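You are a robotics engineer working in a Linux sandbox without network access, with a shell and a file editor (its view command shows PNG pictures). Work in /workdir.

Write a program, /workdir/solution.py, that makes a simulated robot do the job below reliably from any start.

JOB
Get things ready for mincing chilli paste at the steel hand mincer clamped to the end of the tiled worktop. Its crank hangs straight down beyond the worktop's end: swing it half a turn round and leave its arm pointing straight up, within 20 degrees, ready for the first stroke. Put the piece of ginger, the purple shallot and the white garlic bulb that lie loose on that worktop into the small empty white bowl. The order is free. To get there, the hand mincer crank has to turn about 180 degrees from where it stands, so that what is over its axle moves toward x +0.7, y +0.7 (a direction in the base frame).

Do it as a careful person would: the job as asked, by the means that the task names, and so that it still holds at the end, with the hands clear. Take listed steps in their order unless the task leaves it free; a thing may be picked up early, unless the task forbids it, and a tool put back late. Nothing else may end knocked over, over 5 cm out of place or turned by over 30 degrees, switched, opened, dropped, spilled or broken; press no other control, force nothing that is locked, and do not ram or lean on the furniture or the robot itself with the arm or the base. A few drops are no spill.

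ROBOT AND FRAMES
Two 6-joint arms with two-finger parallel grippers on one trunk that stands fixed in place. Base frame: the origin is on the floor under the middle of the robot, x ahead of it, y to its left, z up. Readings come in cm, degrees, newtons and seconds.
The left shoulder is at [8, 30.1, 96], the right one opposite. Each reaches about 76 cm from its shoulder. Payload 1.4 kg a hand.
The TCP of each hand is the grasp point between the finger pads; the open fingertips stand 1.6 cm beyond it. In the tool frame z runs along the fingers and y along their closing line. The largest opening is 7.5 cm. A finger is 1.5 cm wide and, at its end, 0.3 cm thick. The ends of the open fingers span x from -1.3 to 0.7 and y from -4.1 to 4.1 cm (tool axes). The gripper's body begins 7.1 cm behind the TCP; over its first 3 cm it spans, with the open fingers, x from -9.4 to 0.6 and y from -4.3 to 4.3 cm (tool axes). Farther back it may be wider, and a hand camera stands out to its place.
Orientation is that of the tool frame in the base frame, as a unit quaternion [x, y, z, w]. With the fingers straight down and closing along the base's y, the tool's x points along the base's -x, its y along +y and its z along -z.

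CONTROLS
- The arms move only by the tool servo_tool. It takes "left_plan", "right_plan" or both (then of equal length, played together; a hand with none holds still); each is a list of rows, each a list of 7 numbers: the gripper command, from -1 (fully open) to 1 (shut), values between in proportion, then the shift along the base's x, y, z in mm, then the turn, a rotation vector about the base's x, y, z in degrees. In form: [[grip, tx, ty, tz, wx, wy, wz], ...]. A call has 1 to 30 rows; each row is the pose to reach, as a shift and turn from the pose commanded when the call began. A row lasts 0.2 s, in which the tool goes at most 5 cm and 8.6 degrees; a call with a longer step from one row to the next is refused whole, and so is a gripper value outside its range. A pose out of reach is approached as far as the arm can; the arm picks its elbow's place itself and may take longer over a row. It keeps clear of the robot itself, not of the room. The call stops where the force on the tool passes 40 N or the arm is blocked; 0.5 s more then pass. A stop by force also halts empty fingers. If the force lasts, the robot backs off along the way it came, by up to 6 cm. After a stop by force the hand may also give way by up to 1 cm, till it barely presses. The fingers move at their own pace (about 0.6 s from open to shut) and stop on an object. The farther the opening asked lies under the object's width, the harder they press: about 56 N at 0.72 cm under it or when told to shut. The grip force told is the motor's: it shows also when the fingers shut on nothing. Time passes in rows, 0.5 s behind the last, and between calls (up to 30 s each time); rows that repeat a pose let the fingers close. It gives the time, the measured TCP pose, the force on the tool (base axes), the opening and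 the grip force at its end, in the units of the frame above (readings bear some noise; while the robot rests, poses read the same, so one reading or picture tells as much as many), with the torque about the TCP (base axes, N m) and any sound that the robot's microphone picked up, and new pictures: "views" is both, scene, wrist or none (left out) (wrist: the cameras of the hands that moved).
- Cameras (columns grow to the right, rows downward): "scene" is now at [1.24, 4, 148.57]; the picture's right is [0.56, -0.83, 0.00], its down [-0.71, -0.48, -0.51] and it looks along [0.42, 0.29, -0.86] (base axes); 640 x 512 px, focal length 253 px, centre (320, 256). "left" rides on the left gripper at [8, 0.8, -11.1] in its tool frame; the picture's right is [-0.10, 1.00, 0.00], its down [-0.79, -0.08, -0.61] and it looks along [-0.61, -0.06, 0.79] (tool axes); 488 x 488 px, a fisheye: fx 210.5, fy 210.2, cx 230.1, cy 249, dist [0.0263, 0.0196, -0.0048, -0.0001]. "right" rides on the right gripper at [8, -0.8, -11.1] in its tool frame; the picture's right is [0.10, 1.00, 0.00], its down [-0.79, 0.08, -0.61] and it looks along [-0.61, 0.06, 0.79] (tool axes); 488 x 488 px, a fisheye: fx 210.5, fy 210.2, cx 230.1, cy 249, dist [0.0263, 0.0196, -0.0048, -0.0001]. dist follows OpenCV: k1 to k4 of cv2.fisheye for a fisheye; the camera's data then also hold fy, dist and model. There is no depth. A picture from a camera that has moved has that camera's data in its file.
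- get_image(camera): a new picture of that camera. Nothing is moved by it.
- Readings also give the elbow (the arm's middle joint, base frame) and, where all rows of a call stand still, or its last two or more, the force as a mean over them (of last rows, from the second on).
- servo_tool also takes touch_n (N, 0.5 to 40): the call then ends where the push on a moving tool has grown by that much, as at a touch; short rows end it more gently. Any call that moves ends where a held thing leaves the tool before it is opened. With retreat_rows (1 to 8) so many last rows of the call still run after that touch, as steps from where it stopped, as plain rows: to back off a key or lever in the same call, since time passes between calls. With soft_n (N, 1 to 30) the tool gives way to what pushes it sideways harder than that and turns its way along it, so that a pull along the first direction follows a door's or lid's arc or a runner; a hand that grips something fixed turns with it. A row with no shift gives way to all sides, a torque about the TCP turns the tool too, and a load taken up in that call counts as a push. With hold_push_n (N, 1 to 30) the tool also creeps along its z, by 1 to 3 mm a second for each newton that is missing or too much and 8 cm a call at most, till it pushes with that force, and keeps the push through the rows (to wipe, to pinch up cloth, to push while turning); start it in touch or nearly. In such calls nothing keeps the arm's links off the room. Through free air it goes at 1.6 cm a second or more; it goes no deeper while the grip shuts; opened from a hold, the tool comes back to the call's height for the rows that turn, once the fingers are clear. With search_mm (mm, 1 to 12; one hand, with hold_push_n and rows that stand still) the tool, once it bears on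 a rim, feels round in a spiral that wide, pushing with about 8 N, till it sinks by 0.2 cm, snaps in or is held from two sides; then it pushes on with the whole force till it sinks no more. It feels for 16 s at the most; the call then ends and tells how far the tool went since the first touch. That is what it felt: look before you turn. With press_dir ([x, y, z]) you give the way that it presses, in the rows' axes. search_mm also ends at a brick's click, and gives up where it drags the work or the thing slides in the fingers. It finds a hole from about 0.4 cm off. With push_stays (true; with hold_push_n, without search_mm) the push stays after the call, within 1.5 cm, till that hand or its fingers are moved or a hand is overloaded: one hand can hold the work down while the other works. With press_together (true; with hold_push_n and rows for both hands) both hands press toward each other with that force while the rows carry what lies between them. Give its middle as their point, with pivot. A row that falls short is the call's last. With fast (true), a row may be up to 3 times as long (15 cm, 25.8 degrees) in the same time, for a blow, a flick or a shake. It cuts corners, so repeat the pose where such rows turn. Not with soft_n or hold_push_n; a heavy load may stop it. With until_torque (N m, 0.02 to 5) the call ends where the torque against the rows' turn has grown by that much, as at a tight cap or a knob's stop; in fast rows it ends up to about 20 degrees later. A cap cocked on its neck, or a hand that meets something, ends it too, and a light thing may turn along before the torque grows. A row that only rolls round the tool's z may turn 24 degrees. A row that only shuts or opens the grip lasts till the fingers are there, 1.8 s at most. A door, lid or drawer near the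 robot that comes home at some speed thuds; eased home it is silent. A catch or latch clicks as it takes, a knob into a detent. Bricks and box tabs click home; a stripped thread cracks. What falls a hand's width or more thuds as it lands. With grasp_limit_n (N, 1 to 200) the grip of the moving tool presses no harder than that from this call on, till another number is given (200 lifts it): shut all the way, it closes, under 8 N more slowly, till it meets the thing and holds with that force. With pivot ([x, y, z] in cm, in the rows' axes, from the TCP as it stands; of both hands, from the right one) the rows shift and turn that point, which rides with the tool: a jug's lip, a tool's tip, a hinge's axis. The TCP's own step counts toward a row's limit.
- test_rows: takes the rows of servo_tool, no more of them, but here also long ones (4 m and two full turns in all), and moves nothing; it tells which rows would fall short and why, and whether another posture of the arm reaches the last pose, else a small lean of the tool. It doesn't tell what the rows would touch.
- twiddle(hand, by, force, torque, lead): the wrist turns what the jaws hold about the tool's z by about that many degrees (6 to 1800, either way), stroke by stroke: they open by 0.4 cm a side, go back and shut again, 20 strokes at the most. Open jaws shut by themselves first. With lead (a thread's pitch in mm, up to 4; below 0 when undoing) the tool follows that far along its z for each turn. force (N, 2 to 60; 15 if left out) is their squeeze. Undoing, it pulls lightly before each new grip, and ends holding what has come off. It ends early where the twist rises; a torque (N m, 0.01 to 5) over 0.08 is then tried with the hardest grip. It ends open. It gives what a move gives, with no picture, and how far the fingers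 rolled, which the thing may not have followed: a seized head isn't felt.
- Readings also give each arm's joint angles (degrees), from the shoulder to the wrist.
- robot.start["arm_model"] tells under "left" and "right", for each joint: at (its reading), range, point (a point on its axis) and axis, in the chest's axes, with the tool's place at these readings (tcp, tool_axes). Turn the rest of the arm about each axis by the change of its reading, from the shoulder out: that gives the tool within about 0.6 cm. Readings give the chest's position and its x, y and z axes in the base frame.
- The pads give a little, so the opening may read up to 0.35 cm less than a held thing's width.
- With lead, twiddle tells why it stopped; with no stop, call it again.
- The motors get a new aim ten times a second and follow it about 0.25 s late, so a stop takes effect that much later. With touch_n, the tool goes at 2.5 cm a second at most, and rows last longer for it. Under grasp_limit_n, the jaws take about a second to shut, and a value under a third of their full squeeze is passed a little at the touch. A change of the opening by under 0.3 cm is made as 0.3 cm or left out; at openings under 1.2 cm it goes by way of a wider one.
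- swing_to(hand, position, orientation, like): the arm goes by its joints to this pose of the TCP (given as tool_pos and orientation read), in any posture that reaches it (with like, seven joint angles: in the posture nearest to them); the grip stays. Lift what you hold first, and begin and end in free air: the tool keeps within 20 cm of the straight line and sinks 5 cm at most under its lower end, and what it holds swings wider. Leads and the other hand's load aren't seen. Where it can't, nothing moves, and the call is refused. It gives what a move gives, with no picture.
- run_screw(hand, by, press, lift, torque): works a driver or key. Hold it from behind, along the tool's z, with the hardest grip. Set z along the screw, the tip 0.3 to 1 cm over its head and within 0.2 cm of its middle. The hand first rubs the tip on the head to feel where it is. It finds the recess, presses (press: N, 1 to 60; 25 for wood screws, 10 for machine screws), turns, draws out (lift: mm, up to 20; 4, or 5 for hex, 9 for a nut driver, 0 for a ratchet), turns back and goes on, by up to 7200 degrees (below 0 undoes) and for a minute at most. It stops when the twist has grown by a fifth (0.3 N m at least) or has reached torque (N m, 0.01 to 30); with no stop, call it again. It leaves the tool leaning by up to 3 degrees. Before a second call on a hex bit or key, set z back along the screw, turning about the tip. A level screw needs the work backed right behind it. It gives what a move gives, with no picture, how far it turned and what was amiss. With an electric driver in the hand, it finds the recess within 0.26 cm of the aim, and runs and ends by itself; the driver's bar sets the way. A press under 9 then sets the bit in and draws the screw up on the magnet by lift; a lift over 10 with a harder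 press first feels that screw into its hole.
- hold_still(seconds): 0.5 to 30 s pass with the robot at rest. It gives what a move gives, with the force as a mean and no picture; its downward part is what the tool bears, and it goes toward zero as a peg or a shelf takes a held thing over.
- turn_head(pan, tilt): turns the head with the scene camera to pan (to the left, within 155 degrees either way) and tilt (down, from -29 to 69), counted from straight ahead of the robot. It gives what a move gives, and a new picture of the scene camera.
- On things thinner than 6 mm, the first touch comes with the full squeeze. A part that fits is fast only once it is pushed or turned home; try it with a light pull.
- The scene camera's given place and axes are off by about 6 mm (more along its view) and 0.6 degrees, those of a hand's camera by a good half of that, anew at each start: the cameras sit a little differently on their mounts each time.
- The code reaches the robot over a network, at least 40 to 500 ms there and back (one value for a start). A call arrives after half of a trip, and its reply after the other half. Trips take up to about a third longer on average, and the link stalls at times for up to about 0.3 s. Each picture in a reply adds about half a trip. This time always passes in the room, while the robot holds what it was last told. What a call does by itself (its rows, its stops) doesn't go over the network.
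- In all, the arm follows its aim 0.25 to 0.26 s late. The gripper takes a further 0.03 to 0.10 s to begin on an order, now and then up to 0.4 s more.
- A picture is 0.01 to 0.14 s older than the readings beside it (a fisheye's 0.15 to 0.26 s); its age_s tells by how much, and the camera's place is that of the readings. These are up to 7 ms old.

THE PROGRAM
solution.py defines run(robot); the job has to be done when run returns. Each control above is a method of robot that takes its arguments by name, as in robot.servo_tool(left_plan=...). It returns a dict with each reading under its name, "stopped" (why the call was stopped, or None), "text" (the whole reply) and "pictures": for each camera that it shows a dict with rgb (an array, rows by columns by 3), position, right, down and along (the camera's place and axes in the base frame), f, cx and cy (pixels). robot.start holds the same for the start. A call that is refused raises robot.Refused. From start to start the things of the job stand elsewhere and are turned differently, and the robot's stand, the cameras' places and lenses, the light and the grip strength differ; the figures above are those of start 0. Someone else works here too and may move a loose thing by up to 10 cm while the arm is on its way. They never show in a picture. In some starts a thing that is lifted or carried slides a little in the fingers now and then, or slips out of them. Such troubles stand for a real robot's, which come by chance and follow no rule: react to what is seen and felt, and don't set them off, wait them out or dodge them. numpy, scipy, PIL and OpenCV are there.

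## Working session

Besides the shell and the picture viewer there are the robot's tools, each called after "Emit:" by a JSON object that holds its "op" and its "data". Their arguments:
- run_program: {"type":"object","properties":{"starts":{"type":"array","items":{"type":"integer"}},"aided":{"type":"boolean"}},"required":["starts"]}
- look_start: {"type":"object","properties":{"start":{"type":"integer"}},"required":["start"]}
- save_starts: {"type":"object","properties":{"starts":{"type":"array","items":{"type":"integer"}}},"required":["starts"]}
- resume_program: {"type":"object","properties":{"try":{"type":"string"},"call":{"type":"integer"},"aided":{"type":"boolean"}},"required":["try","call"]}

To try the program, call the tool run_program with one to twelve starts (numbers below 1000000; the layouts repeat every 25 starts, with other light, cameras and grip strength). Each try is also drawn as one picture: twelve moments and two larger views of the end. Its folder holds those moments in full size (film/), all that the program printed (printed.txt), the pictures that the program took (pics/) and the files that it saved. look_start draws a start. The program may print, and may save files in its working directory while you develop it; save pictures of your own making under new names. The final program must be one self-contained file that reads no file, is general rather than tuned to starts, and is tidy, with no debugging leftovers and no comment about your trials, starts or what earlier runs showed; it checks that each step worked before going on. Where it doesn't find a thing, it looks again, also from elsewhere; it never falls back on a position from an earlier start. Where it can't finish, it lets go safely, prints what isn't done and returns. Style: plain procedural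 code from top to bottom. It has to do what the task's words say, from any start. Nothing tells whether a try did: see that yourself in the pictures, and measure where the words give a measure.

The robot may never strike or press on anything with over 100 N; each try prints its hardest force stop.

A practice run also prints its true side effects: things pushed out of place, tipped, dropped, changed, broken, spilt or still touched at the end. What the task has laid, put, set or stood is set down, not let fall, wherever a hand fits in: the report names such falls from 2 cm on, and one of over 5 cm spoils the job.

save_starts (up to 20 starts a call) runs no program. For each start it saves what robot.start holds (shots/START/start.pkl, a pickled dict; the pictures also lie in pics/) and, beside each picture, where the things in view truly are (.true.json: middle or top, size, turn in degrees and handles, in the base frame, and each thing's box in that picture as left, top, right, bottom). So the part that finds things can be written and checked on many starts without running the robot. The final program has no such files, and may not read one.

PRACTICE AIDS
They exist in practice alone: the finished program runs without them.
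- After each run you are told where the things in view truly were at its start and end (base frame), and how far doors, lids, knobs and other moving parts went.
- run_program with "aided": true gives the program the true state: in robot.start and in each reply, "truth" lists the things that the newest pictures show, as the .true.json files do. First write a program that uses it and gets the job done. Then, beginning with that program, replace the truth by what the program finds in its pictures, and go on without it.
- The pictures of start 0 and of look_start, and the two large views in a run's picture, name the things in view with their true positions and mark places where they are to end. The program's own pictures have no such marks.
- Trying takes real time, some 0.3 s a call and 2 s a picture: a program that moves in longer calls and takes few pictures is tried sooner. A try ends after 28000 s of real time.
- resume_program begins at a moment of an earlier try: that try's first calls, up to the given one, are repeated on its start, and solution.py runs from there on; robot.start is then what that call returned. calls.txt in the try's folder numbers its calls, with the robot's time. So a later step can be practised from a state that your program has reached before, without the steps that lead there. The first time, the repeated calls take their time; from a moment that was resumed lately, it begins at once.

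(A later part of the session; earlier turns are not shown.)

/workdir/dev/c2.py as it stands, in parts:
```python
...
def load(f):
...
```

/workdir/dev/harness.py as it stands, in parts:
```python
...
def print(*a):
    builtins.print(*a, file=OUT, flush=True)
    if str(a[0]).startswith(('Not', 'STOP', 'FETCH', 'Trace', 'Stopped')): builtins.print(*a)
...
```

```bash
cd /workdir; cat src/p1_arm.py; cat src/p6_main.py
```

```text
"""Put the ginger, the garlic and the shallot into the white bowl and swing the mincer's crank up.

The things are found by their colours. The errors of the cameras and of the soft joints are fitted on the way,
from the room's straight edges and from the things as landmarks. The crank comes last, since it only balances.
Lengths are in cm, angles in degrees, places in the base frame.
"""
from types import SimpleNamespace

import cv2
import numpy as np
from scipy.optimize import least_squares
from scipy.spatial.transform import Rotation, Slerp

UP = np.array([0.0, 0.0, 1.0])
FINGERS_DOWN = Rotation.from_quat([0, 1, 0, 0])

# The arms. Joints are counted as heading, shoulder, elbow, wrist pitch, wrist yaw and roll.
ARM_BASE = {"left": np.array([6.0, 30.0, 96.0]), "right": np.array([6.0, -30.0, 96.0])}
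OTHER = {"left": "right", "right": "left"}
SHOULDER_OUT, UPPER_ARM, FOREARM, WRIST_LINK, ELBOW_STRAIGHT = 2.0, 26.4, 25.22, 7.4, 13.75
WRIST_IN_TOOL = np.array([-4.39, 0.0, -16.62])
JOINT_LOW = np.array([-85.0, -80.0, 42.0, -84.0, -80.0, -114.0])
JOINT_HIGH = np.array([85.0, 110.0, 165.0, 84.0, 80.0, 114.0])
JOINT_STIFFNESS = np.array([80.0, 80.0, 80.0, 11.0, 10.0, 9.0])  # N m per radian
ZERO_POSTURE = np.array([0.0, 37.0, 83.0, 58.0, 0.0, 0.0])  # here the TCP is read right, whatever the joints' offsets
FULL_GAP = 7.5


# ---------------------------------------------------------------- kinematics

def hand_turn(heading, lean=0.0, roll=0.0, side=0.0):
    """Tool orientation: fingers down, rolled, leaning toward the heading and tipped sideways."""
    heading, lean, roll, side = np.broadcast_arrays(heading, lean, roll, side)
    tipped = Rotation.from_euler("ZXY", np.stack([heading, side, -lean], -1), degrees=True)
    return tipped * FINGERS_DOWN * Rotation.from_rotvec(roll[..., None] * UP, degrees=True)


def tool_pose(hand, joints):
    """TCP and orientation for one set of joint angles, or for many."""
    heading, shoulder, elbow, wrist, yaw, roll = np.radians(joints).T
    forearm, pitch = shoulder + elbow - np.radians(ELBOW_STRAIGHT), shoulder + elbow + wrist
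    out = SHOULDER_OUT + UPPER_ARM * np.sin(shoulder) + FOREARM * np.sin(forearm) + WRIST_LINK * np.sin(pitch)
    rise = UPPER_ARM * np.cos(shoulder) + FOREARM * np.cos(forearm) + WRIST_LINK * np.cos(pitch)
    turn = Rotation.from_rotvec(heading[..., None] * UP) * Rotation.from_euler("YXZ", np.stack([pitch, yaw, roll], -1))
    centre = ARM_BASE[hand] + np.stack([out * np.cos(heading), out * np.sin(heading), rise], -1)
    return centre - turn.apply(WRIST_IN_TOOL), turn


def joints_for(hand, place, turn):
    """Joint angles for one pose, or for many. A pose out of reach gives a straight elbow."""
    x, y, rise = (place + turn.apply(WRIST_IN_TOOL) - ARM_BASE[hand]).T
    heading = np.arctan2(y, x)
    pitch, yaw, roll = (Rotation.from_rotvec(-heading[..., None] * UP) * turn).as_euler("YXZ").T
    pitch = pitch % (2 * np.pi)
    out = np.hypot(x, y) - SHOULDER_OUT - WRIST_LINK * np.sin(pitch)
    rise = rise - WRIST_LINK * np.cos(pitch)
    bend = np.arccos(np.clip((out ** 2 + rise ** 2 - UPPER_ARM ** 2 - FOREARM ** 2) / (2 * UPPER_ARM * FOREARM), -1, 1))
    shoulder = np.arctan2(out, rise) - np.arctan2(FOREARM * np.sin(bend), UPPER_ARM + FOREARM * np.cos(bend))
    elbow = bend + np.radians(ELBOW_STRAIGHT)
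    return np.degrees(np.stack([heading, shoulder, elbow, pitch - shoulder - elbow, yaw, roll], -1))


def read_joints(job, hand):
    """The joint angles that go with the latest reading of the tool's pose."""
    turn = Rotation.from_quat(job.reading[hand + "_orientation"])
    return joints_for(hand, np.array(job.reading[hand + "_tool_pos"]), turn)


def zero_shift(hand, offsets):
    """How far the joints' offsets move the TCP in the zero posture."""
    return np.subtract(*tool_pose(hand, ZERO_POSTURE + [offsets, 0 * offsets])[0])


def offset_pose(hand, joints, offsets):
    """Where the tool is when the motors read these angles and the joints are off by these offsets."""
    place, turn = tool_pose(hand, joints + offsets)
    return place - zero_shift(hand, offsets), turn


def true_pose(job, hand):
    """Where the tool is now."""
    return offset_pose(hand, read_joints(job, hand), job.arms[hand].offsets)


def motor_joints(job, hand, place, turn):
    """What the motors must read for the tool to be truly at this pose."""
    offsets = job.arms[hand].offsets
    return joints_for(hand, place + zero_shift(hand, offsets), turn) - offsets


def joint_margin(joints):
    """Degrees left to the nearest limit of the working range."""
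    return np.minimum(joints - JOINT_LOW, JOINT_HIGH - joints).min(-1)


# ---------------------------------------------------------------- motion

def stay_put(job, hand):
    """Command the pose that the arm is in. Rows count from the last command, which isn't known after a stop."""
    reading = job.reading
    job.arms[hand].aim = read_joints(job, hand)
    try:
        job.robot.swing_to(hand=hand, position=reading[hand + "_tool_pos"], orientation=reading[hand + "_orientation"],
                           like=reading[hand + "_joint angles"])
    except job.robot.Refused:
        print("STOP swing refused")  #DBG
        pass


def play(job, hand, waypoints, pace=2.5, rest=0, **options):
    """Send the arm through motor joint angles, at pace cm a row. Tells whether it ran to the end."""
    arm = job.arms[hand]
    corners = np.vstack([arm.aim, waypoints])
    places, turns = tool_pose(hand, corners)
    rows_needed = np.maximum(np.linalg.norm(np.diff(places, axis=0), axis=1) / pace,
                             np.abs(np.diff(corners, axis=0)).max(1) / (2.4 * pace))
    rows_needed = np.maximum(rows_needed, np.degrees((turns[1:] * turns[:-1].inv()).magnitude()) / (2.4 * pace))
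    along = np.r_[0, np.cumsum(rows_needed + 1e-6)]
    stations = np.linspace(0, along[-1], int(along[-1]) + 2)[1:]
    stations = np.r_[stations, [along[-1]] * rest]
    path = np.stack([np.interp(stations, along, column) for column in corners.T], -1)
    grip = 1 - 2 * arm.gap / FULL_GAP
    for part in np.array_split(path, (len(path) + 24) // 25):
        origin, origin_turn = tool_pose(hand, arm.aim)
        places, turns = tool_pose(hand, part)
        turned = (turns * origin_turn.inv()).as_rotvec(degrees=True)
        rows = np.c_[np.full(len(part), grip), 10 * (places - origin), turned]
        try:
            job.reading = job.robot.servo_tool(**{hand + "_plan": rows.tolist()}, views="none", **options)
        except job.robot.Refused:
            print("STOP refused")  #DBG
            return False
        if job.reading["stopped"] or "out of reach" in job.reading["text"]:
            stay_put(job, hand)
            return False
        arm.aim = part[-1]
    fake_stop(job, hand)  #DBG
    return True


def move_straight(job, hand, place, turn, pace=1.5):
    """Move the tool along a straight line to a true pose."""
    arm = job.arms[hand]
    start, start_turn = offset_pose(hand, arm.aim, arm.offsets)
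    share = np.linspace(0, 1, 9)[1:]
    turns = Slerp([0, 1], Rotation.concatenate([start_turn, turn]))(share)
    return play(job, hand, motor_joints(job, hand, start + share[:, None] * (place - start), turns), pace)


def settle(job, hand, place, turn, within=0.2, most=1.5):
    """Make up what the soft joints fall short of a true pose, aiming at most so far past it. Tells if it is near."""
    arm = job.arms[hand]
    for _ in range(4):
        miss = place - true_pose(job, hand)[0]
        if np.linalg.norm(miss) < within:
            break
        lead = np.clip(offset_pose(hand, arm.aim, arm.offsets)[0] + 0.8 * miss - place, -most, most)
        if not play(job, hand, [motor_joints(job, hand, place + lead, turn)], pace=0.4):
            return False
    return np.linalg.norm(true_pose(job, hand)[0] - place) < 0.9


def set_gap(job, hand, gap, **options):
    """Open or shut the fingers while the arm stands, and tell the gap that they come to."""
    arm = job.arms[hand]
    arm.gap = float(np.clip(gap, 0, FULL_GAP))
    play(job, hand, [arm.aim], rest=3, **options)
    return job.reading[hand + "_finger_gap"]


# ---------------------------------------------------------------- the job

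def begin(robot):
    """All that the program keeps while it works."""
    job = SimpleNamespace(robot=robot, reading=robot.start, arms={}, views=[], marks=[], things={}, in_bowl={},
                          misses=dict.fromkeys(LOOSE, 0), clutter=None,
                          errors={camera: np.zeros(12) for camera in ERROR_SPREAD})
    for hand in ARM_BASE:
        place, turn = told_camera(robot.start["pictures"][hand])
        to_tool = Rotation.from_quat(robot.start[hand + "_orientation"]).inv()
        job.arms[hand] = SimpleNamespace(
            aim=read_joints(job, hand), offsets=np.zeros(6), gap=FULL_GAP, load=None, calibrated=False,
            mount=to_tool.apply(place - robot.start[hand + "_tool_pos"]), mount_turn=to_tool * turn,
            brightest=0, tips=[], has_seen=set(), failed={name: [] for name in LOOSE})
    return job


def take_stock(job, view, found):
    """Search a view for what isn't found yet: the dishes first, then the things on the worktop and in the bowl."""
    for name in [name for name in ("bowl", "plate", *LOOSE) if name not in found]:
        if name in LOOSE and "bowl" not in found:
            return
        outside = spot_anywhere(job, view, name)
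        dbg = view.score, view.info  #DBG
        inside = spot_in_bowl(job, view, name) if name in LOOSE else None
        print("    stock", name, "out", *dbg, outside is not None, "in", view.score, view.info, inside is not None)  #DBG
        if inside is not None and (outside is None or inside.score > outside.score + 0.1):
            note_in_bowl(job, name, inside.place, inside.axis, seen=True)
            found.add(name)
        elif outside is not None:
            note_sight(job, view, name, outside)
            job.in_bowl.pop(name, None)
            found.add(name)


def worktop_views(job):
    """Views of the worktop, one after another: the head's with the arms out of its way, then those of each hand."""
    for hand in job.arms:
        park(job, hand)
    for pan, tilt in HEAD_AIMS:
        yield head_view(job, pan, tilt)
    for hand in job.arms:
        ready_arm(job, hand)
        for view in survey_views(job, hand, job.things["bowl"].place if "bowl" in job.things else WITHIN_REACH[0]):
            follow_things(job, view)
            yield view


def survey(job):
    """Find the bowl and the loose things anew, from one view after another till all of them are found."""
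    found, overview = {name for name, content in job.in_bowl.items() if content.seen}, None
    for view in worktop_views(job):
        overview = overview or view
        calibrate(job)
        take_stock(job, view, found)
        job.things = {name: thing for name, thing in job.things.items() if name in found}
        if found >= {"bowl", *LOOSE}:
            break
    map_clutter(job, overview)


def fill_bowl(job):
    """Fetch the loose things, those that have given trouble last, till a fresh look shows none on the worktop."""
    survey(job)
    for hand in reversed(job.arms):
        ready_arm(job, hand)
    for _ in range(16):
        left_out = {name: job.misses[name] + sum(len(arm.failed[name]) for arm in job.arms.values())
                    for name in LOOSE if name in job.things}
        print("survey", job.reading["clock"], list(job.things), {k: v.seen for k, v in job.in_bowl.items()})  #DBG
        if not left_out or "bowl" not in job.things:
            return
        for name in sorted(left_out, key=left_out.get):
            if job.misses[name] >= 2:
                shove(job, name)
                break
            if not fetch(job, name):
                print("FETCH FAILED", name)  #DBG
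                break
        survey(job)


def raise_crank(job):
    """Swing the crank up, and again if it doesn't stay there. Tells whether it is seen to stand up."""
    axle = find_axle(job)
    if axle is None:
        return False
    angle, goal = 0, 181
    goal = fake_goal(job, goal)  #DBG
    for _ in range(5):
        ready_arm(job, "left")
        reached = angle
        if take_grip(job, axle + crank_arm(angle)):
            reached = swing_crank(job, angle, goal)
        leave_grip(job)
        angle = see_crank_angle(job, axle)
        print("crank", round(reached, 1), "seen", angle, "true", TR["hand mincer crank"]["now"], *SW[-3:])  #DBG
        if angle is None:
            return False
        # A crank that is still seen aloft has stayed where it was let go, which the hand tells better than the head.
        if angle > 90 and min(abs(angle - 180), abs(reached - 180)) <= 12:
            return True
        if reached > goal - 5 and abs(angle) < 90:
            # A crank that has fallen swings through and comes to rest on the side that it fell from.
            goal += 6 * np.sign(angle)
    return False


def run(robot):
    """Fill the bowl, raise the crank, take the hands clear and tell what isn't done."""
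    job = begin(robot)
    fill_bowl(job)
    crank_up = raise_crank(job)
    park(job, "left")
    for name in LOOSE:
        if name not in job.in_bowl or not job.in_bowl[name].seen:
            print(f"Not done: the {name} is not seen in the bowl.")
    if not crank_up:
        print("Not done: the crank is not seen to point up.")
```

```bash
cd /workdir; cat runs/048_start2062/dbg.txt | cut -c1-900; sed -n 135,180p runs/048_start2062/calls.txt | cut -c1-220; cat dev/harness.py
```

```text
    stock bowl out 0.83012044 (27, 6.18) True in 0.83012044 (27, 6.18) False
    stock plate out 0.84303117 (26, 9.97) True in 0.84303117 (26, 9.97) False
    stock ginger out 0.8927252 (0.59, 0.0) True in 0.050630495 None False
    stock garlic out 0.89980674 (48, 1.97) True in 0.13778552 None False
    stock shallot out 0.9422867 (48, 1.29) True in 0.025436303 None False
survey 44.9 ['bowl', 'plate', 'ginger', 'garlic', 'shallot'] {}
  plan ginger left 0.1 104.7 room 2.5 depth 0.74 fall 1.7 [-11.  72.  43.  64.   8. -98.] [-22.  80.  26.  39.   2. -87.]
  plan ginger right 122.5 5.5 room 0.7 depth 1.42 fall 1.6 [ 36.  89.  14.  53. -10. 135.] [ 31.  74.  42.  22.   3. -87.]
FETCH FAILED ginger
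    stock bowl out 0.82513285 (24, 6.21) True in 0.82513285 (24, 6.21) False
    stock plate out 0.8488541 (26, 9.99) True in 0.8488541 (26, 9.99) False
    stock ginger out 0.8919989 (0.6, 0.0) True in 0.05398085 None False
    stock garlic out 0.91403294 (48, 1.97) True in 0.11372459 None False
    stock shallot out 0.9385701 (48, 1.29) True in 0.014156304 None False
survey 52.4 ['bowl', 'plate', 'ginger', 'garlic', 'shallot'] {}
  plan garlic left 2.1 102.2 room 2.0 depth 0.95 fall 0.9 [-39.  74.  41.  30. -16. -22.] [-25.  77.  36.  17.   0. -10.]
  plan garlic right 1.2 6.9 room 3.3 depth 0.74 fall 2.1 [ 16.  71.  47.  56. -15. 113.] [ 27.  72.  46.  13.   0. -50.]
  near garlic 3.7 shift [0.06 0.05 0.  ] off [ 0.22 -0.28  4.47] landmark [ 0.02 -0.19 -0.07]
  near garlic 0 shift [-0.    0.13  0.  ] off [-0.13 -0.14 -0.33] landmark [ 0.04 -0.28 -0.09]
  release 6.8 fall 2.0 [ 1.5  -2.6   0.51]
    bowl garlic 0.78640324 (42, 1.92) [ 2.23 -0.34 -2.35]
  plan shallot left 0.0 101.2 room 2.5 depth 0.70 fall 2.1 [-26.  68.  48.  63.   0. -26.] [-25.  80.  28.  31.  -0. -10.]
  plan shallot right 1.2 5.0 room 5.3 depth 0.95 fall 1.7 [43. 65. 56. 37.  8. 17.] [ 25.  77.  43.   9. -26. -79.]
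  near shallot 3.1 shift [-0.1  -0.03  0.  ] off [0.37 0.15 4.09] landmark [ 0.01 -0.23  0.01]
  near shallot 0 shift [0.01 0.08 0.  ] off [-0.04 -0.18 -0.08] landmark [-0.03 -0.28  0.  ]
  release 5.0 fall 1.7 [ 1.5   2.6  -0.37]
    bowl garlic 0.74370813 (33, 1.94) [ 2.4  -0.54 -2.35]
    bowl shallot 0.87118924 (48, 1.36) [ 2.15  4.03 -2.65]
  plan ginger left 0.1 105.8 room 2.5 depth 0.78 fall 1.9 [-11.  75.  36.  68.   8. -94.] [-21.  75.  35.  35.   2. -87.]
  plan ginger right 124.0 7.3 room 1.8 depth 1.46 fall 2.0 [ 36.  89.  14.  52.  -8. 139.] [24. 70. 48. 20. -2. 87.]
FETCH FAILED ginger
    stock bowl out 0.80872166 (29, 6.09) True in 0.80872166 (29, 6.09) False
    stock plate out 0.8519717 (26, 9.98) True in 0.8519717 (26, 9.98) False
    stock ginger out 0.89041483 (0.59, 0.0) True in 0.05559704 None False
survey 148.2 ['bowl', 'plate', 'ginger'] {'garlic': True, 'shallot': True}
STOP shove ginger left 2.9 at [-10.29  12.61  -4.25] [0.01 1.   0.  ] way [-4.5  -7.79  0.  ]
    stock bowl out 0.8083172 (29, 5.99) True in 0.8083172 (29, 5.99) False
    stock plate out 0.8517824 (26, 9.95) True in 0.8517824 (26, 9.95) False
    stock ginger out 0.85370183 (0.6, 0.0) True in 0.057746213 None False
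    MOVED ginger scene 5.1 1.5
survey 175.0 ['bowl', 'plate', 'ginger'] {'garlic': True, 'shallot': True}
  plan ginger left 0.9 105.4 room 1.8 depth 0.96 fall 1.7 [-23.  71.  42.  51.  -3. -12.] [-29.  73.  39.  26.  -2.  48.]
  plan ginger right 9.4 5.7 room 2.6 depth 1.41 fall 2.2 [40. 73. 44. 28. 16. 30.] [ 24.  72.  44.  20. -24. -63.]
  near ginger 2.7 shift [ 0.52 -0.25  0.  ] off [-0.6   0.68  3.72] landmark [-0.44  0.08  0.02]
  near ginger 0 shift [0.75 0.3  0.  ] off [-0.83 -0.29  0.05] landmark [-1.13 -0.28  0.07]
  release 6.0 fall 1.3 [-0.35  0.61 -0.02]
    bowl garlic 0.7577162 (32, 1.77) [ 2.16 -0.6  -2.35]
    bowl shallot 0.8944238 (46, 1.25) [ 0.63  2.78 -2.65]
    bowl ginger 0.79036766 (0.46, 0.0) [-1.49 -0.25 -2.75]
    stock bowl out 0.7471486 (29, 6.1) True in 0.7471486 (29, 6.1) False
    stock plate out 0.8563866 (26, 9.95) True in 0.8563866 (26, 9.95) False
survey 226.3 ['bowl', 'plate'] {'garlic': True, 'shallot': True, 'ginger': True}
  grip 18 True (1.14, 0.0) [ 0.3  -0.08 -0.17]
  grip 13 True (0.7, 0.12) [ 0.34 -0.3  -0.12]
  grip 7 False (0.6, 0.24) [ 0.34 -0.3  -0.12]
STOPPED 158 servo_tool stopped in row 3 (left hand): the arm was blocked (hand on something outside); the commanded pose is now the measured one
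STOPPED 160 servo_tool stopped in row 10 (left hand): the arm was blocked (hand on something outside); the commanded pose is now the measured one
STOPPED 162 servo_tool stopped in row 10 (left hand): the arm was blocked (hand on something outside); the commanded pose is now the measured one
STOPPED 164 servo_tool stopped in row 10 (left hand): the arm was blocked (hand on something outside); the commanded pose is now the measured one
STOPPED 166 servo_tool stopped in row 10 (left hand): the arm was blocked (hand on something outside); the commanded pose is now the measured one
STOPPED 168 servo_tool stopped in row 9 (left hand): the arm was blocked (hand on something outside); the commanded pose is now the measured one
STOPPED 170 servo_tool stopped in row 8 (left hand): the arm was blocked (hand on something outside); the commanded pose is now the measured one
crank 181.1 seen 182 true 180.8 170(170):5.6/-0.9 178(178):5.8/-0.8 181(181):5.9/-0.8
135 242.0 s get_image
136 244.8 s servo_tool
137 245.7 s servo_tool
138 245.9 s get_image
139 247.9 s servo_tool
140 248.9 s servo_tool
141 249.2 s get_image
142 251.5 s servo_tool
143 252.7 s servo_tool
144 253.8 s servo_tool
145 254.9 s servo_tool
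146 255.9 s servo_tool
147 257.9 s servo_tool
148 259.3 s servo_tool
149 260.4 s servo_tool
150 261.6 s servo_tool
151 262.9 s servo_tool
152 264.2 s servo_tool
153 265.6 s servo_tool
154 266.9 s servo_tool
155 268.2 s servo_tool
156 269.6 s servo_tool
157 270.9 s servo_tool
158 272.7 s servo_tool
159 273.7 s swing_to
160 276.9 s servo_tool
161 277.9 s swing_to
162 281.6 s servo_tool
163 282.6 s swing_to
164 285.9 s servo_tool
165 286.8 s swing_to
166 290.1 s servo_tool
167 291.0 s swing_to
168 294.0 s servo_tool
169 295.0 s swing_to
170 297.8 s servo_tool
171 298.7 s swing_to
172 300.9 s servo_tool
173 302.3 s servo_tool
174 303.4 s servo_tool
175 304.6 s servo_tool
176 305.9 s servo_tool
177 306.9 s servo_tool
178 308.0 s servo_tool
179 310.4 s servo_tool
180 312.7 s servo_tool


# ======================= dev harness (not part of the final program)
import pickle, traceback
import builtins
OUT = open('dbg.txt', 'w')
def print(*a):
    builtins.print(*a, file=OUT, flush=True)
    if str(a[0]).startswith(('Not', 'STOP', 'FETCH', 'Trace', 'Stopped')): builtins.print(*a)
LOG = []
TR = {'hand mincer crank': dict(now=0, handles=[np.zeros(3)])}
TAG = ['']
class Spy:
    def __init__(self, robot):
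        self.r = robot; self.start = robot.start; self.Refused = robot.Refused; self.keep('start', {}, robot.start)
    def keep(self, name, kw, r):
        if 'w' in FAKE_ON:
            if not hasattr(Spy, 'gain'):
                k = int(abs(sum(r['left_tool_pos']) * 100 + 0.5)) % 5
                Spy.gain = [dict(left=1.65), dict(scene=1.6), dict(left=1.4, scene=1.3, right=1.3), dict(left=1.65, right=0.6, scene=0.6), dict(scene=1.6, left=0.6, right=0.6)][k]
                print('STOP-FAKE gain', Spy.gain)
            for c, p in (r.get('pictures') or {}).items():
                if not p.get('gained'): p['rgb'] = np.clip(np.asarray(p['rgb']) * float(Spy.gain.get(c, 1)), 0, 255).round().astype(np.uint8); p['gained'] = True
        for t in r.get('truth') or []: TR[t['name']] = t
        LOG.append(dict(call=name, kw=kw, tag=TAG[0], r=dict(r), TR=dict(TR)))
        if 'out of reach' in r.get('text', ''): print('STOP-REACH', len(LOG) - 1, [l for l in r['text'].split('\n') if 'out of reach' in l])
        if r.get('stopped'): print('STOPPED', len(LOG) - 1, name, r['stopped'])
    def __getattr__(self, name):
        f = getattr(self.r, name)
        def g(*a, **kw):
            r = f(*a, **kw); self.keep(name, kw, r); return r
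        return g
np.set_printoptions(suppress=True, linewidth=200, precision=2, legacy='1.25')
_run = run
def run(robot):
    try:
        _run(Spy(robot))
    except Exception:
        print(traceback.format_exc())
    finally:
        pickle.dump(LOG, open('log.pkl', 'wb'))
```

```bash
cd /workdir; cat > /tmp/l.py <<'P'
import pickle,sys,numpy as np
np.set_printoptions(suppress=True,linewidth=220,precision=1)
L=pickle.load(open(sys.argv[1]+'/log.pkl','rb'))
for i in range(int(sys.argv[2]),int(sys.argv[3])):
    e=L[i];r=e['r'];kw=e['kw']
    rows=kw.get('left_plan')
    c=e['TR']['hand mincer crank']
    print(i,e['call'],len(rows) if rows else '',np.array(rows[-1][1:]) if rows else '',np.array(r['left_tool_pos']),np.array(r['left_joint angles']),np.array(r['left_contact_force']),r['left_finger_gap'],'now',c.get('now'),'STOP' if r.get('stopped') else '')
print(L[int(sys.argv[2])]['TR']['hand mincer crank'])
P
python3 /tmp/l.py runs/048_start2062 136 190; ls runs/048_start2062 runs/048_start2062/film
```

```text
136 servo_tool 8 [  25.    36.3 -101.6    0.7    0.5    0.2] [59.6 44.1 82. ] [ -8.9  53.4   0.  119.1 -64.2 123.6 106.5] [-3.2 -0.9  3.2] 2.54 now 0.0 
137 servo_tool 1 [0. 0. 0. 0. 0. 0.] [59.6 44.1 82. ] [ -8.9  53.4   0.  119.1 -64.2 123.6 106.6] [-1.6 -1.9  2.9] 2.54 now 0.0 
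runs/048_start2062:
calls.txt
dbg.txt
film
film.png
log.pkl
pics
printed.txt
solution.py

runs/048_start2062/film:
00_0s.png
01_28s.png
02_51s.png
03_70s.png
04_90s.png
05_113s.png
06_134s.png
07_166s.png
08_198s.png
09_233s.png
10_274s.png
11_326s.pngTraceback (most recent call last):
  File "/tmp/l.py", line 8, in <module>
    print(i,e['call'],len(rows) if rows else '',np.array(rows[-1][1:]) if rows else '',np.array(r['left_tool_pos']),np.array(r['left_joint angles']),np.array(r['left_contact_force']),r['left_finger_gap'],'now',c.get('now'),'STOP' if r.get('stopped') else '')
                                                                                                ~^^^^^^^^^^^^^^^^^
KeyError: 'left_tool_pos'
```

```bash
cd /workdir; sed -i "s/    rows=kw.get('left_plan')/    if 'left_tool_pos' not in r: print(i,e['call']); continue\n    rows=kw.get('left_plan')/" /tmp/l.py; python3 /tmp/l.py runs/048_start2062 136 190
```

```text
136 servo_tool 8 [  25.    36.3 -101.6    0.7    0.5    0.2] [59.6 44.1 82. ] [ -8.9  53.4   0.  119.1 -64.2 123.6 106.5] [-3.2 -0.9  3.2] 2.54 now 0.0 
137 servo_tool 1 [0. 0. 0. 0. 0. 0.] [59.6 44.1 82. ] [ -8.9  53.4   0.  119.1 -64.2 123.6 106.6] [-1.6 -1.9  2.9] 2.54 now 0.0 
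138 get_image
139 servo_tool 4 [41.3 39.2 -0.6  0.4  0.2  0.1] [63.8 47.9 82.4] [-12.8  58.1   0.  105.6 -57.3 120.1 104.8] [-3.6 -1.2  1.8] 2.54 now 0.0 
140 servo_tool 1 [0. 0. 0. 0. 0. 0.] [63.8 48.  82.4] [-12.9  58.1   0.  105.5 -57.1 120.1 104.8] [-3.2 -1.5  2.9] 2.54 now 0.0 
141 get_image
142 servo_tool 6 [ 45.4  46.5 -24.4   0.4   0.1   0.1] [68.5 52.6 80.2] [-16.8  69.8   0.   84.6 -49.2 116.6 102.9] [-6.  -2.7  3.5] 2.54 now -6.6 
143 servo_tool 2 [-1.3  0.6 -7.3  0.   0.   0. ] [68.5 52.8 79.8] [-16.9  70.7   0.   84.  -49.7 116.6 102.9] [-5.4 -1.9  4.2] 2.54 now -6.2 
144 servo_tool 2 [-1.3 -0.3 -4.2  0.   0.   0. ] [68.5 52.8 79.7] [-16.9  71.2   0.   83.8 -50.4 116.6 102.9] [-3.6 -1.7  4. ] 2.54 now -5.6 
145 servo_tool 2 [-1.9 -0.3 -3.5  0.   0.   0. ] [68.5 52.8 79.7] [-16.9  71.6   0.   83.7 -51.2 116.5 102.9] [-0.1 -0.8  2.3] 2.54 now -5.0 
146 servo_tool 1 [-2.  -0.5 -0.   0.   0.   0. ] [68.4 52.7 79.6] [-17.   71.6   0.   84.1 -51.9 116.4 102.9] [ 2.4 -0.5  1.5] 2.56 now -4.1 
147 servo_tool 4 [0. 0. 0. 0. 0. 0.] [68.4 52.8 79.7] [-16.9  71.6   0.   84.1 -52.3 116.5 101.8] [0.4 0.7 2.5] 2.16 now -3.4 
148 servo_tool 3 [ -1.7 -16.2  16.2  -0.4   0.5  -0.9] [67.7 51.4 79.8] [-16.   68.8   0.   88.3 -51.6 116.6 102.8] [ 7.   2.6 -0.4] 2.14 now 3.9 
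149 servo_tool 2 [ -9.1 -10.3   6.7   0.   -0.6  -0. ] [66.7 50.4 80. ] [-15.3  66.3   0.   92.9 -52.9 116.9 103.4] [ 5.3  2.2 -0.2] 2.14 now 11.5 
150 servo_tool 2 [ -8.6 -10.    8.5  -0.   -0.7  -0. ] [65.7 49.4 80.4] [-14.4  64.2   0.   97.3 -55.1 117.7 103.9] [ 5.3  3.  -3.9] 2.16 now 18.6 
151 servo_tool 2 [ -7.2 -11.1  12.   -0.   -1.1  -0.3] [64.8 48.4 80.9] [-13.5  61.7   0.  101.3 -56.1 118.6 104.3] [ 7.3  3.7 -7.4] 2.18 now 25.4 
152 servo_tool 3 [ -5.8 -10.3  15.8   0.   -1.7  -0.3] [63.9 47.5 81.6] [-12.4  59.1   0.  105.1 -56.9 119.9 105. ] [ 0.8  1.7 -2.3] 2.18 now 32.4 
153 servo_tool 3 [-5.9 -9.3 18.1 -0.  -1.9 -0.1] [63.1 46.7 82.5] [-11.6  56.6   0.  108.6 -58.1 120.7 105.2] [ 6.5  3.4 -7.6] 2.21 now 38.9 
154 servo_tool 3 [-5.3 -6.9 19.1 -0.  -1.9  0.1] [62.3 45.9 83.4] [-10.9  53.8   0.  111.8 -58.4 121.3 105.6] [ 4.2  2.5 -6.6] 2.23 now 45.7 
155 servo_tool 3 [-5.3 -5.5 19.8 -0.  -1.8  0.3] [61.6 45.2 84.5] [-10.1  50.9   0.  114.7 -58.3 122.  106. ] [ 3.   1.7 -7.7] 2.25 now 52.5 
156 servo_tool 3 [-4.8 -3.8 20.2 -0.1 -1.6  0.4] [61.1 44.6 85.6] [ -9.5  48.    0.  117.  -57.6 122.5 106.3] [ 2.3  1.8 -7.9] 2.25 now 59.0 
157 servo_tool 3 [-4.2 -2.9 19.8 -0.1 -1.6  0.4] [60.6 44.2 87. ] [ -8.8  44.8   0.  118.9 -56.1 123.6 106.8] [  5.4   1.  -12.4] 2.27 now 66.6 
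158 servo_tool 3 [-3.8 -1.  20.7 -0.1 -1.2  0.5] [60.2 43.9 88.1] [ -8.4  41.7   0.  120.1 -53.2 124.  106.9] [ 2.1  0.  -1.8] 2.25 now 75.0 STOP
159 swing_to   [60.2 44.  88. ] [ -8.5  41.8   0.  120.  -53.3 123.9 106.9] [-1.1 -0.1  1.4] 2.25 now 75.0 
160 servo_tool 10 [ 10.8   0.3  91.8   0.9 -14.6   0.7] [60.1 43.8 89.8] [ -8.3  38.7   0.  120.8 -51.9 124.1 106.5] [ 1.5  0.4 -1.5] 2.23 now 84.3 STOP
161 swing_to   [60.1 43.7 89.7] [ -8.3  38.8   0.  120.8 -51.8 124.1 106.5] [-1.5 -0.3 -0.3] 2.23 now 84.2 
162 servo_tool 10 [ 10.8   5.2  93.9   0.5 -14.3   1.3] [60.1 43.9 91.9] [ -8.4  35.3   0.  120.7 -49.3 124.3 105.8] [ 0.4  0.2 -1.8] 2.23 now 95.3 STOP
163 swing_to   [60.  43.9 91.6] [ -8.4  35.4   0.  120.8 -48.6 124.  106.1] [ 0.4 -0.2 -1. ] 2.25 now 93.8 
164 servo_tool 10 [ 11.6  10.   93.    0.1 -13.7   1.7] [60.4 44.3 94.1] [ -8.7  32.4   0.  119.3 -45.2 124.4 105.7] [ 1.   0.8 -1.2] 2.23 now 106.5 STOP
165 swing_to   [60.3 44.3 93.6] [ -8.8  32.5   0.  119.3 -44.3 124.  105.8] [-2.6 -0.6  0.6] 2.25 now 104.5 
166 servo_tool 10 [ 11.7  14.8  88.1   0.3 -12.4   1.8] [61.  44.9 95.9] [ -9.4  30.4   0.  116.4 -40.1 123.6 105.5] [ 0.   0.4 -1.3] 2.23 now 116.8 STOP
167 swing_to   [61.  44.8 95.5] [ -9.4  30.5   0.  116.5 -39.6 123.4 105.7] [ 3.7  0.9 -2.1] 2.23 now 115.0 
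168 servo_tool 9 [ 10.8  19.2  81.7   0.6 -11.6   2.3] [61.8 45.7 97.6] [-10.2  29.7   0.  113.1 -36.7 123.  105. ] [-1.3 -1.6 -0.4] 2.21 now 127.2 STOP
169 swing_to   [61.8 45.6 97.4] [-10.2  29.7   0.  113.2 -36.4 123.  105.2] [-2.3 -1.4 -0.8] 2.21 now 126.5 
170 servo_tool 8 [10.6 22.4 71.8  0.5 -9.7  2.3] [62.7 46.5 99. ] [-11.3  29.5   0.  109.3 -32.9 121.6 104.6] [-0.9 -0.2 -0.2] 2.21 now 137.0 STOP
171 swing_to   [62.7 46.5 98.9] [-11.3  29.6   0.  109.3 -32.9 121.6 104.6] [-0.1  0.7  1.2] 2.21 now 136.9 
172 servo_tool 7 [10.  25.2 60.5  0.7 -8.   2.9] [ 63.5  47.6 100.4] [-12.5  29.6   0.  105.  -28.4 120.3 104.8] [-4.5 -2.1 -4.9] 2.23 now 146.3 
173 servo_tool 3 [ 8.8 10.9 -1.2 -0.1  2.2 -0. ] [ 64.5  48.6 101.2] [-13.4  30.8   0.  100.6 -25.1 119.6 104.5] [-3.3 -3.8 -3.9] 2.25 now 155.3 
174 servo_tool 2 [ 8.7 10.4 -3.4 -0.1  1.8 -0. ] [ 65.4  49.6 101.7] [-14.3  32.5   0.   96.2 -22.1 118.9 104.2] [-8.7 -5.5 -4.1] 2.25 now 163.0 
175 servo_tool 2 [ 8.6 10.7 -4.8 -0.1  1.4  0.1] [ 66.4  50.7 102. ] [-15.2  34.8   0.   91.8 -19.9 118.2 103.9] [-6.8 -3.7 -1.8] 2.23 now 170.2 
176 servo_tool 3 [ 9.  11.2 -8.1 -0.2  1.5  0.1] [ 67.4  51.8 102. ] [-16.1  37.5   0.   87.  -18.  117.4 103.5] [-8.5 -4.4 -3.2] 2.23 now 177.8 
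177 servo_tool 1 [ 3.8  4.5 -4.6 -0.1  0.7 -0. ] [ 67.9  52.2 102.1] [-16.5  38.7   0.   85.4 -18.1 117.1 103.1] [-0.4 -2.2 -1.2] 2.23 now 180.8 
178 servo_tool 2 [  2.9 -16.1  -7.6  -0.6   1.2  -2.5] [ 68.   52.1 102. ] [-16.4  38.7   0.   85.4 -18.  117.  103.1] [1.2 0.8 0.8] 2.23 now 180.8 
179 servo_tool 4 [0. 0. 0. 0. 0. 0.] [ 68.   52.1 102. ] [-16.4  38.7   0.   85.4 -18.  116.9 103.1] [1.7 0.7 0.9] 7.48 now 180.8 
180 servo_tool 8 [-71.2 -75.9  37.9  -0.8  -0.1  -0.3] [ 61.   44.8 105.5] [ -9.4  18.7   0.  106.9 -17.6 123.3 105.8] [ 5.4  1.3 -1.1] 7.48 now 180.8 
181 servo_tool 14 [ -74.6 -351.2  -69.6   37.1   42.9  -66.5] [53.3  9.7 99.1] [ 25.1  18.5   0.   93.1  22.3 108.5  59.8] [-5.1  3.2 -1.7] 7.48 now 180.8 
182 servo_tool 13 [-258.7 -141.     0.9   32.7   16.6  -76.8] [27.6 -4.4 98.9] [57.9 20.   0.  78.8 60.8 94.  15. ] [-2.6  5.9 -4.1] 7.48 now 180.8 
183 turn_head   [27.6 -4.4 99. ] [57.9 20.   0.  78.8 60.8 93.9 15. ] [-0.6  3.3 -1.9] 7.48 now 180.8 
184 servo_tool 17 [ 36.4 432.   11.9   2.6   2.5  60.1] [ 31.2  38.7 100.2] [-19.   -7.9   0.  106.5  63.6  89.6  -2. ] [ 2.2 -0.3 -0.2] 7.48 now 180.8 Traceback (most recent call last):
  File "/tmp/l.py", line 5, in <module>
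    e=L[i];r=e['r'];kw=e['kw']
      ~^^^
IndexError: list index out of range
```

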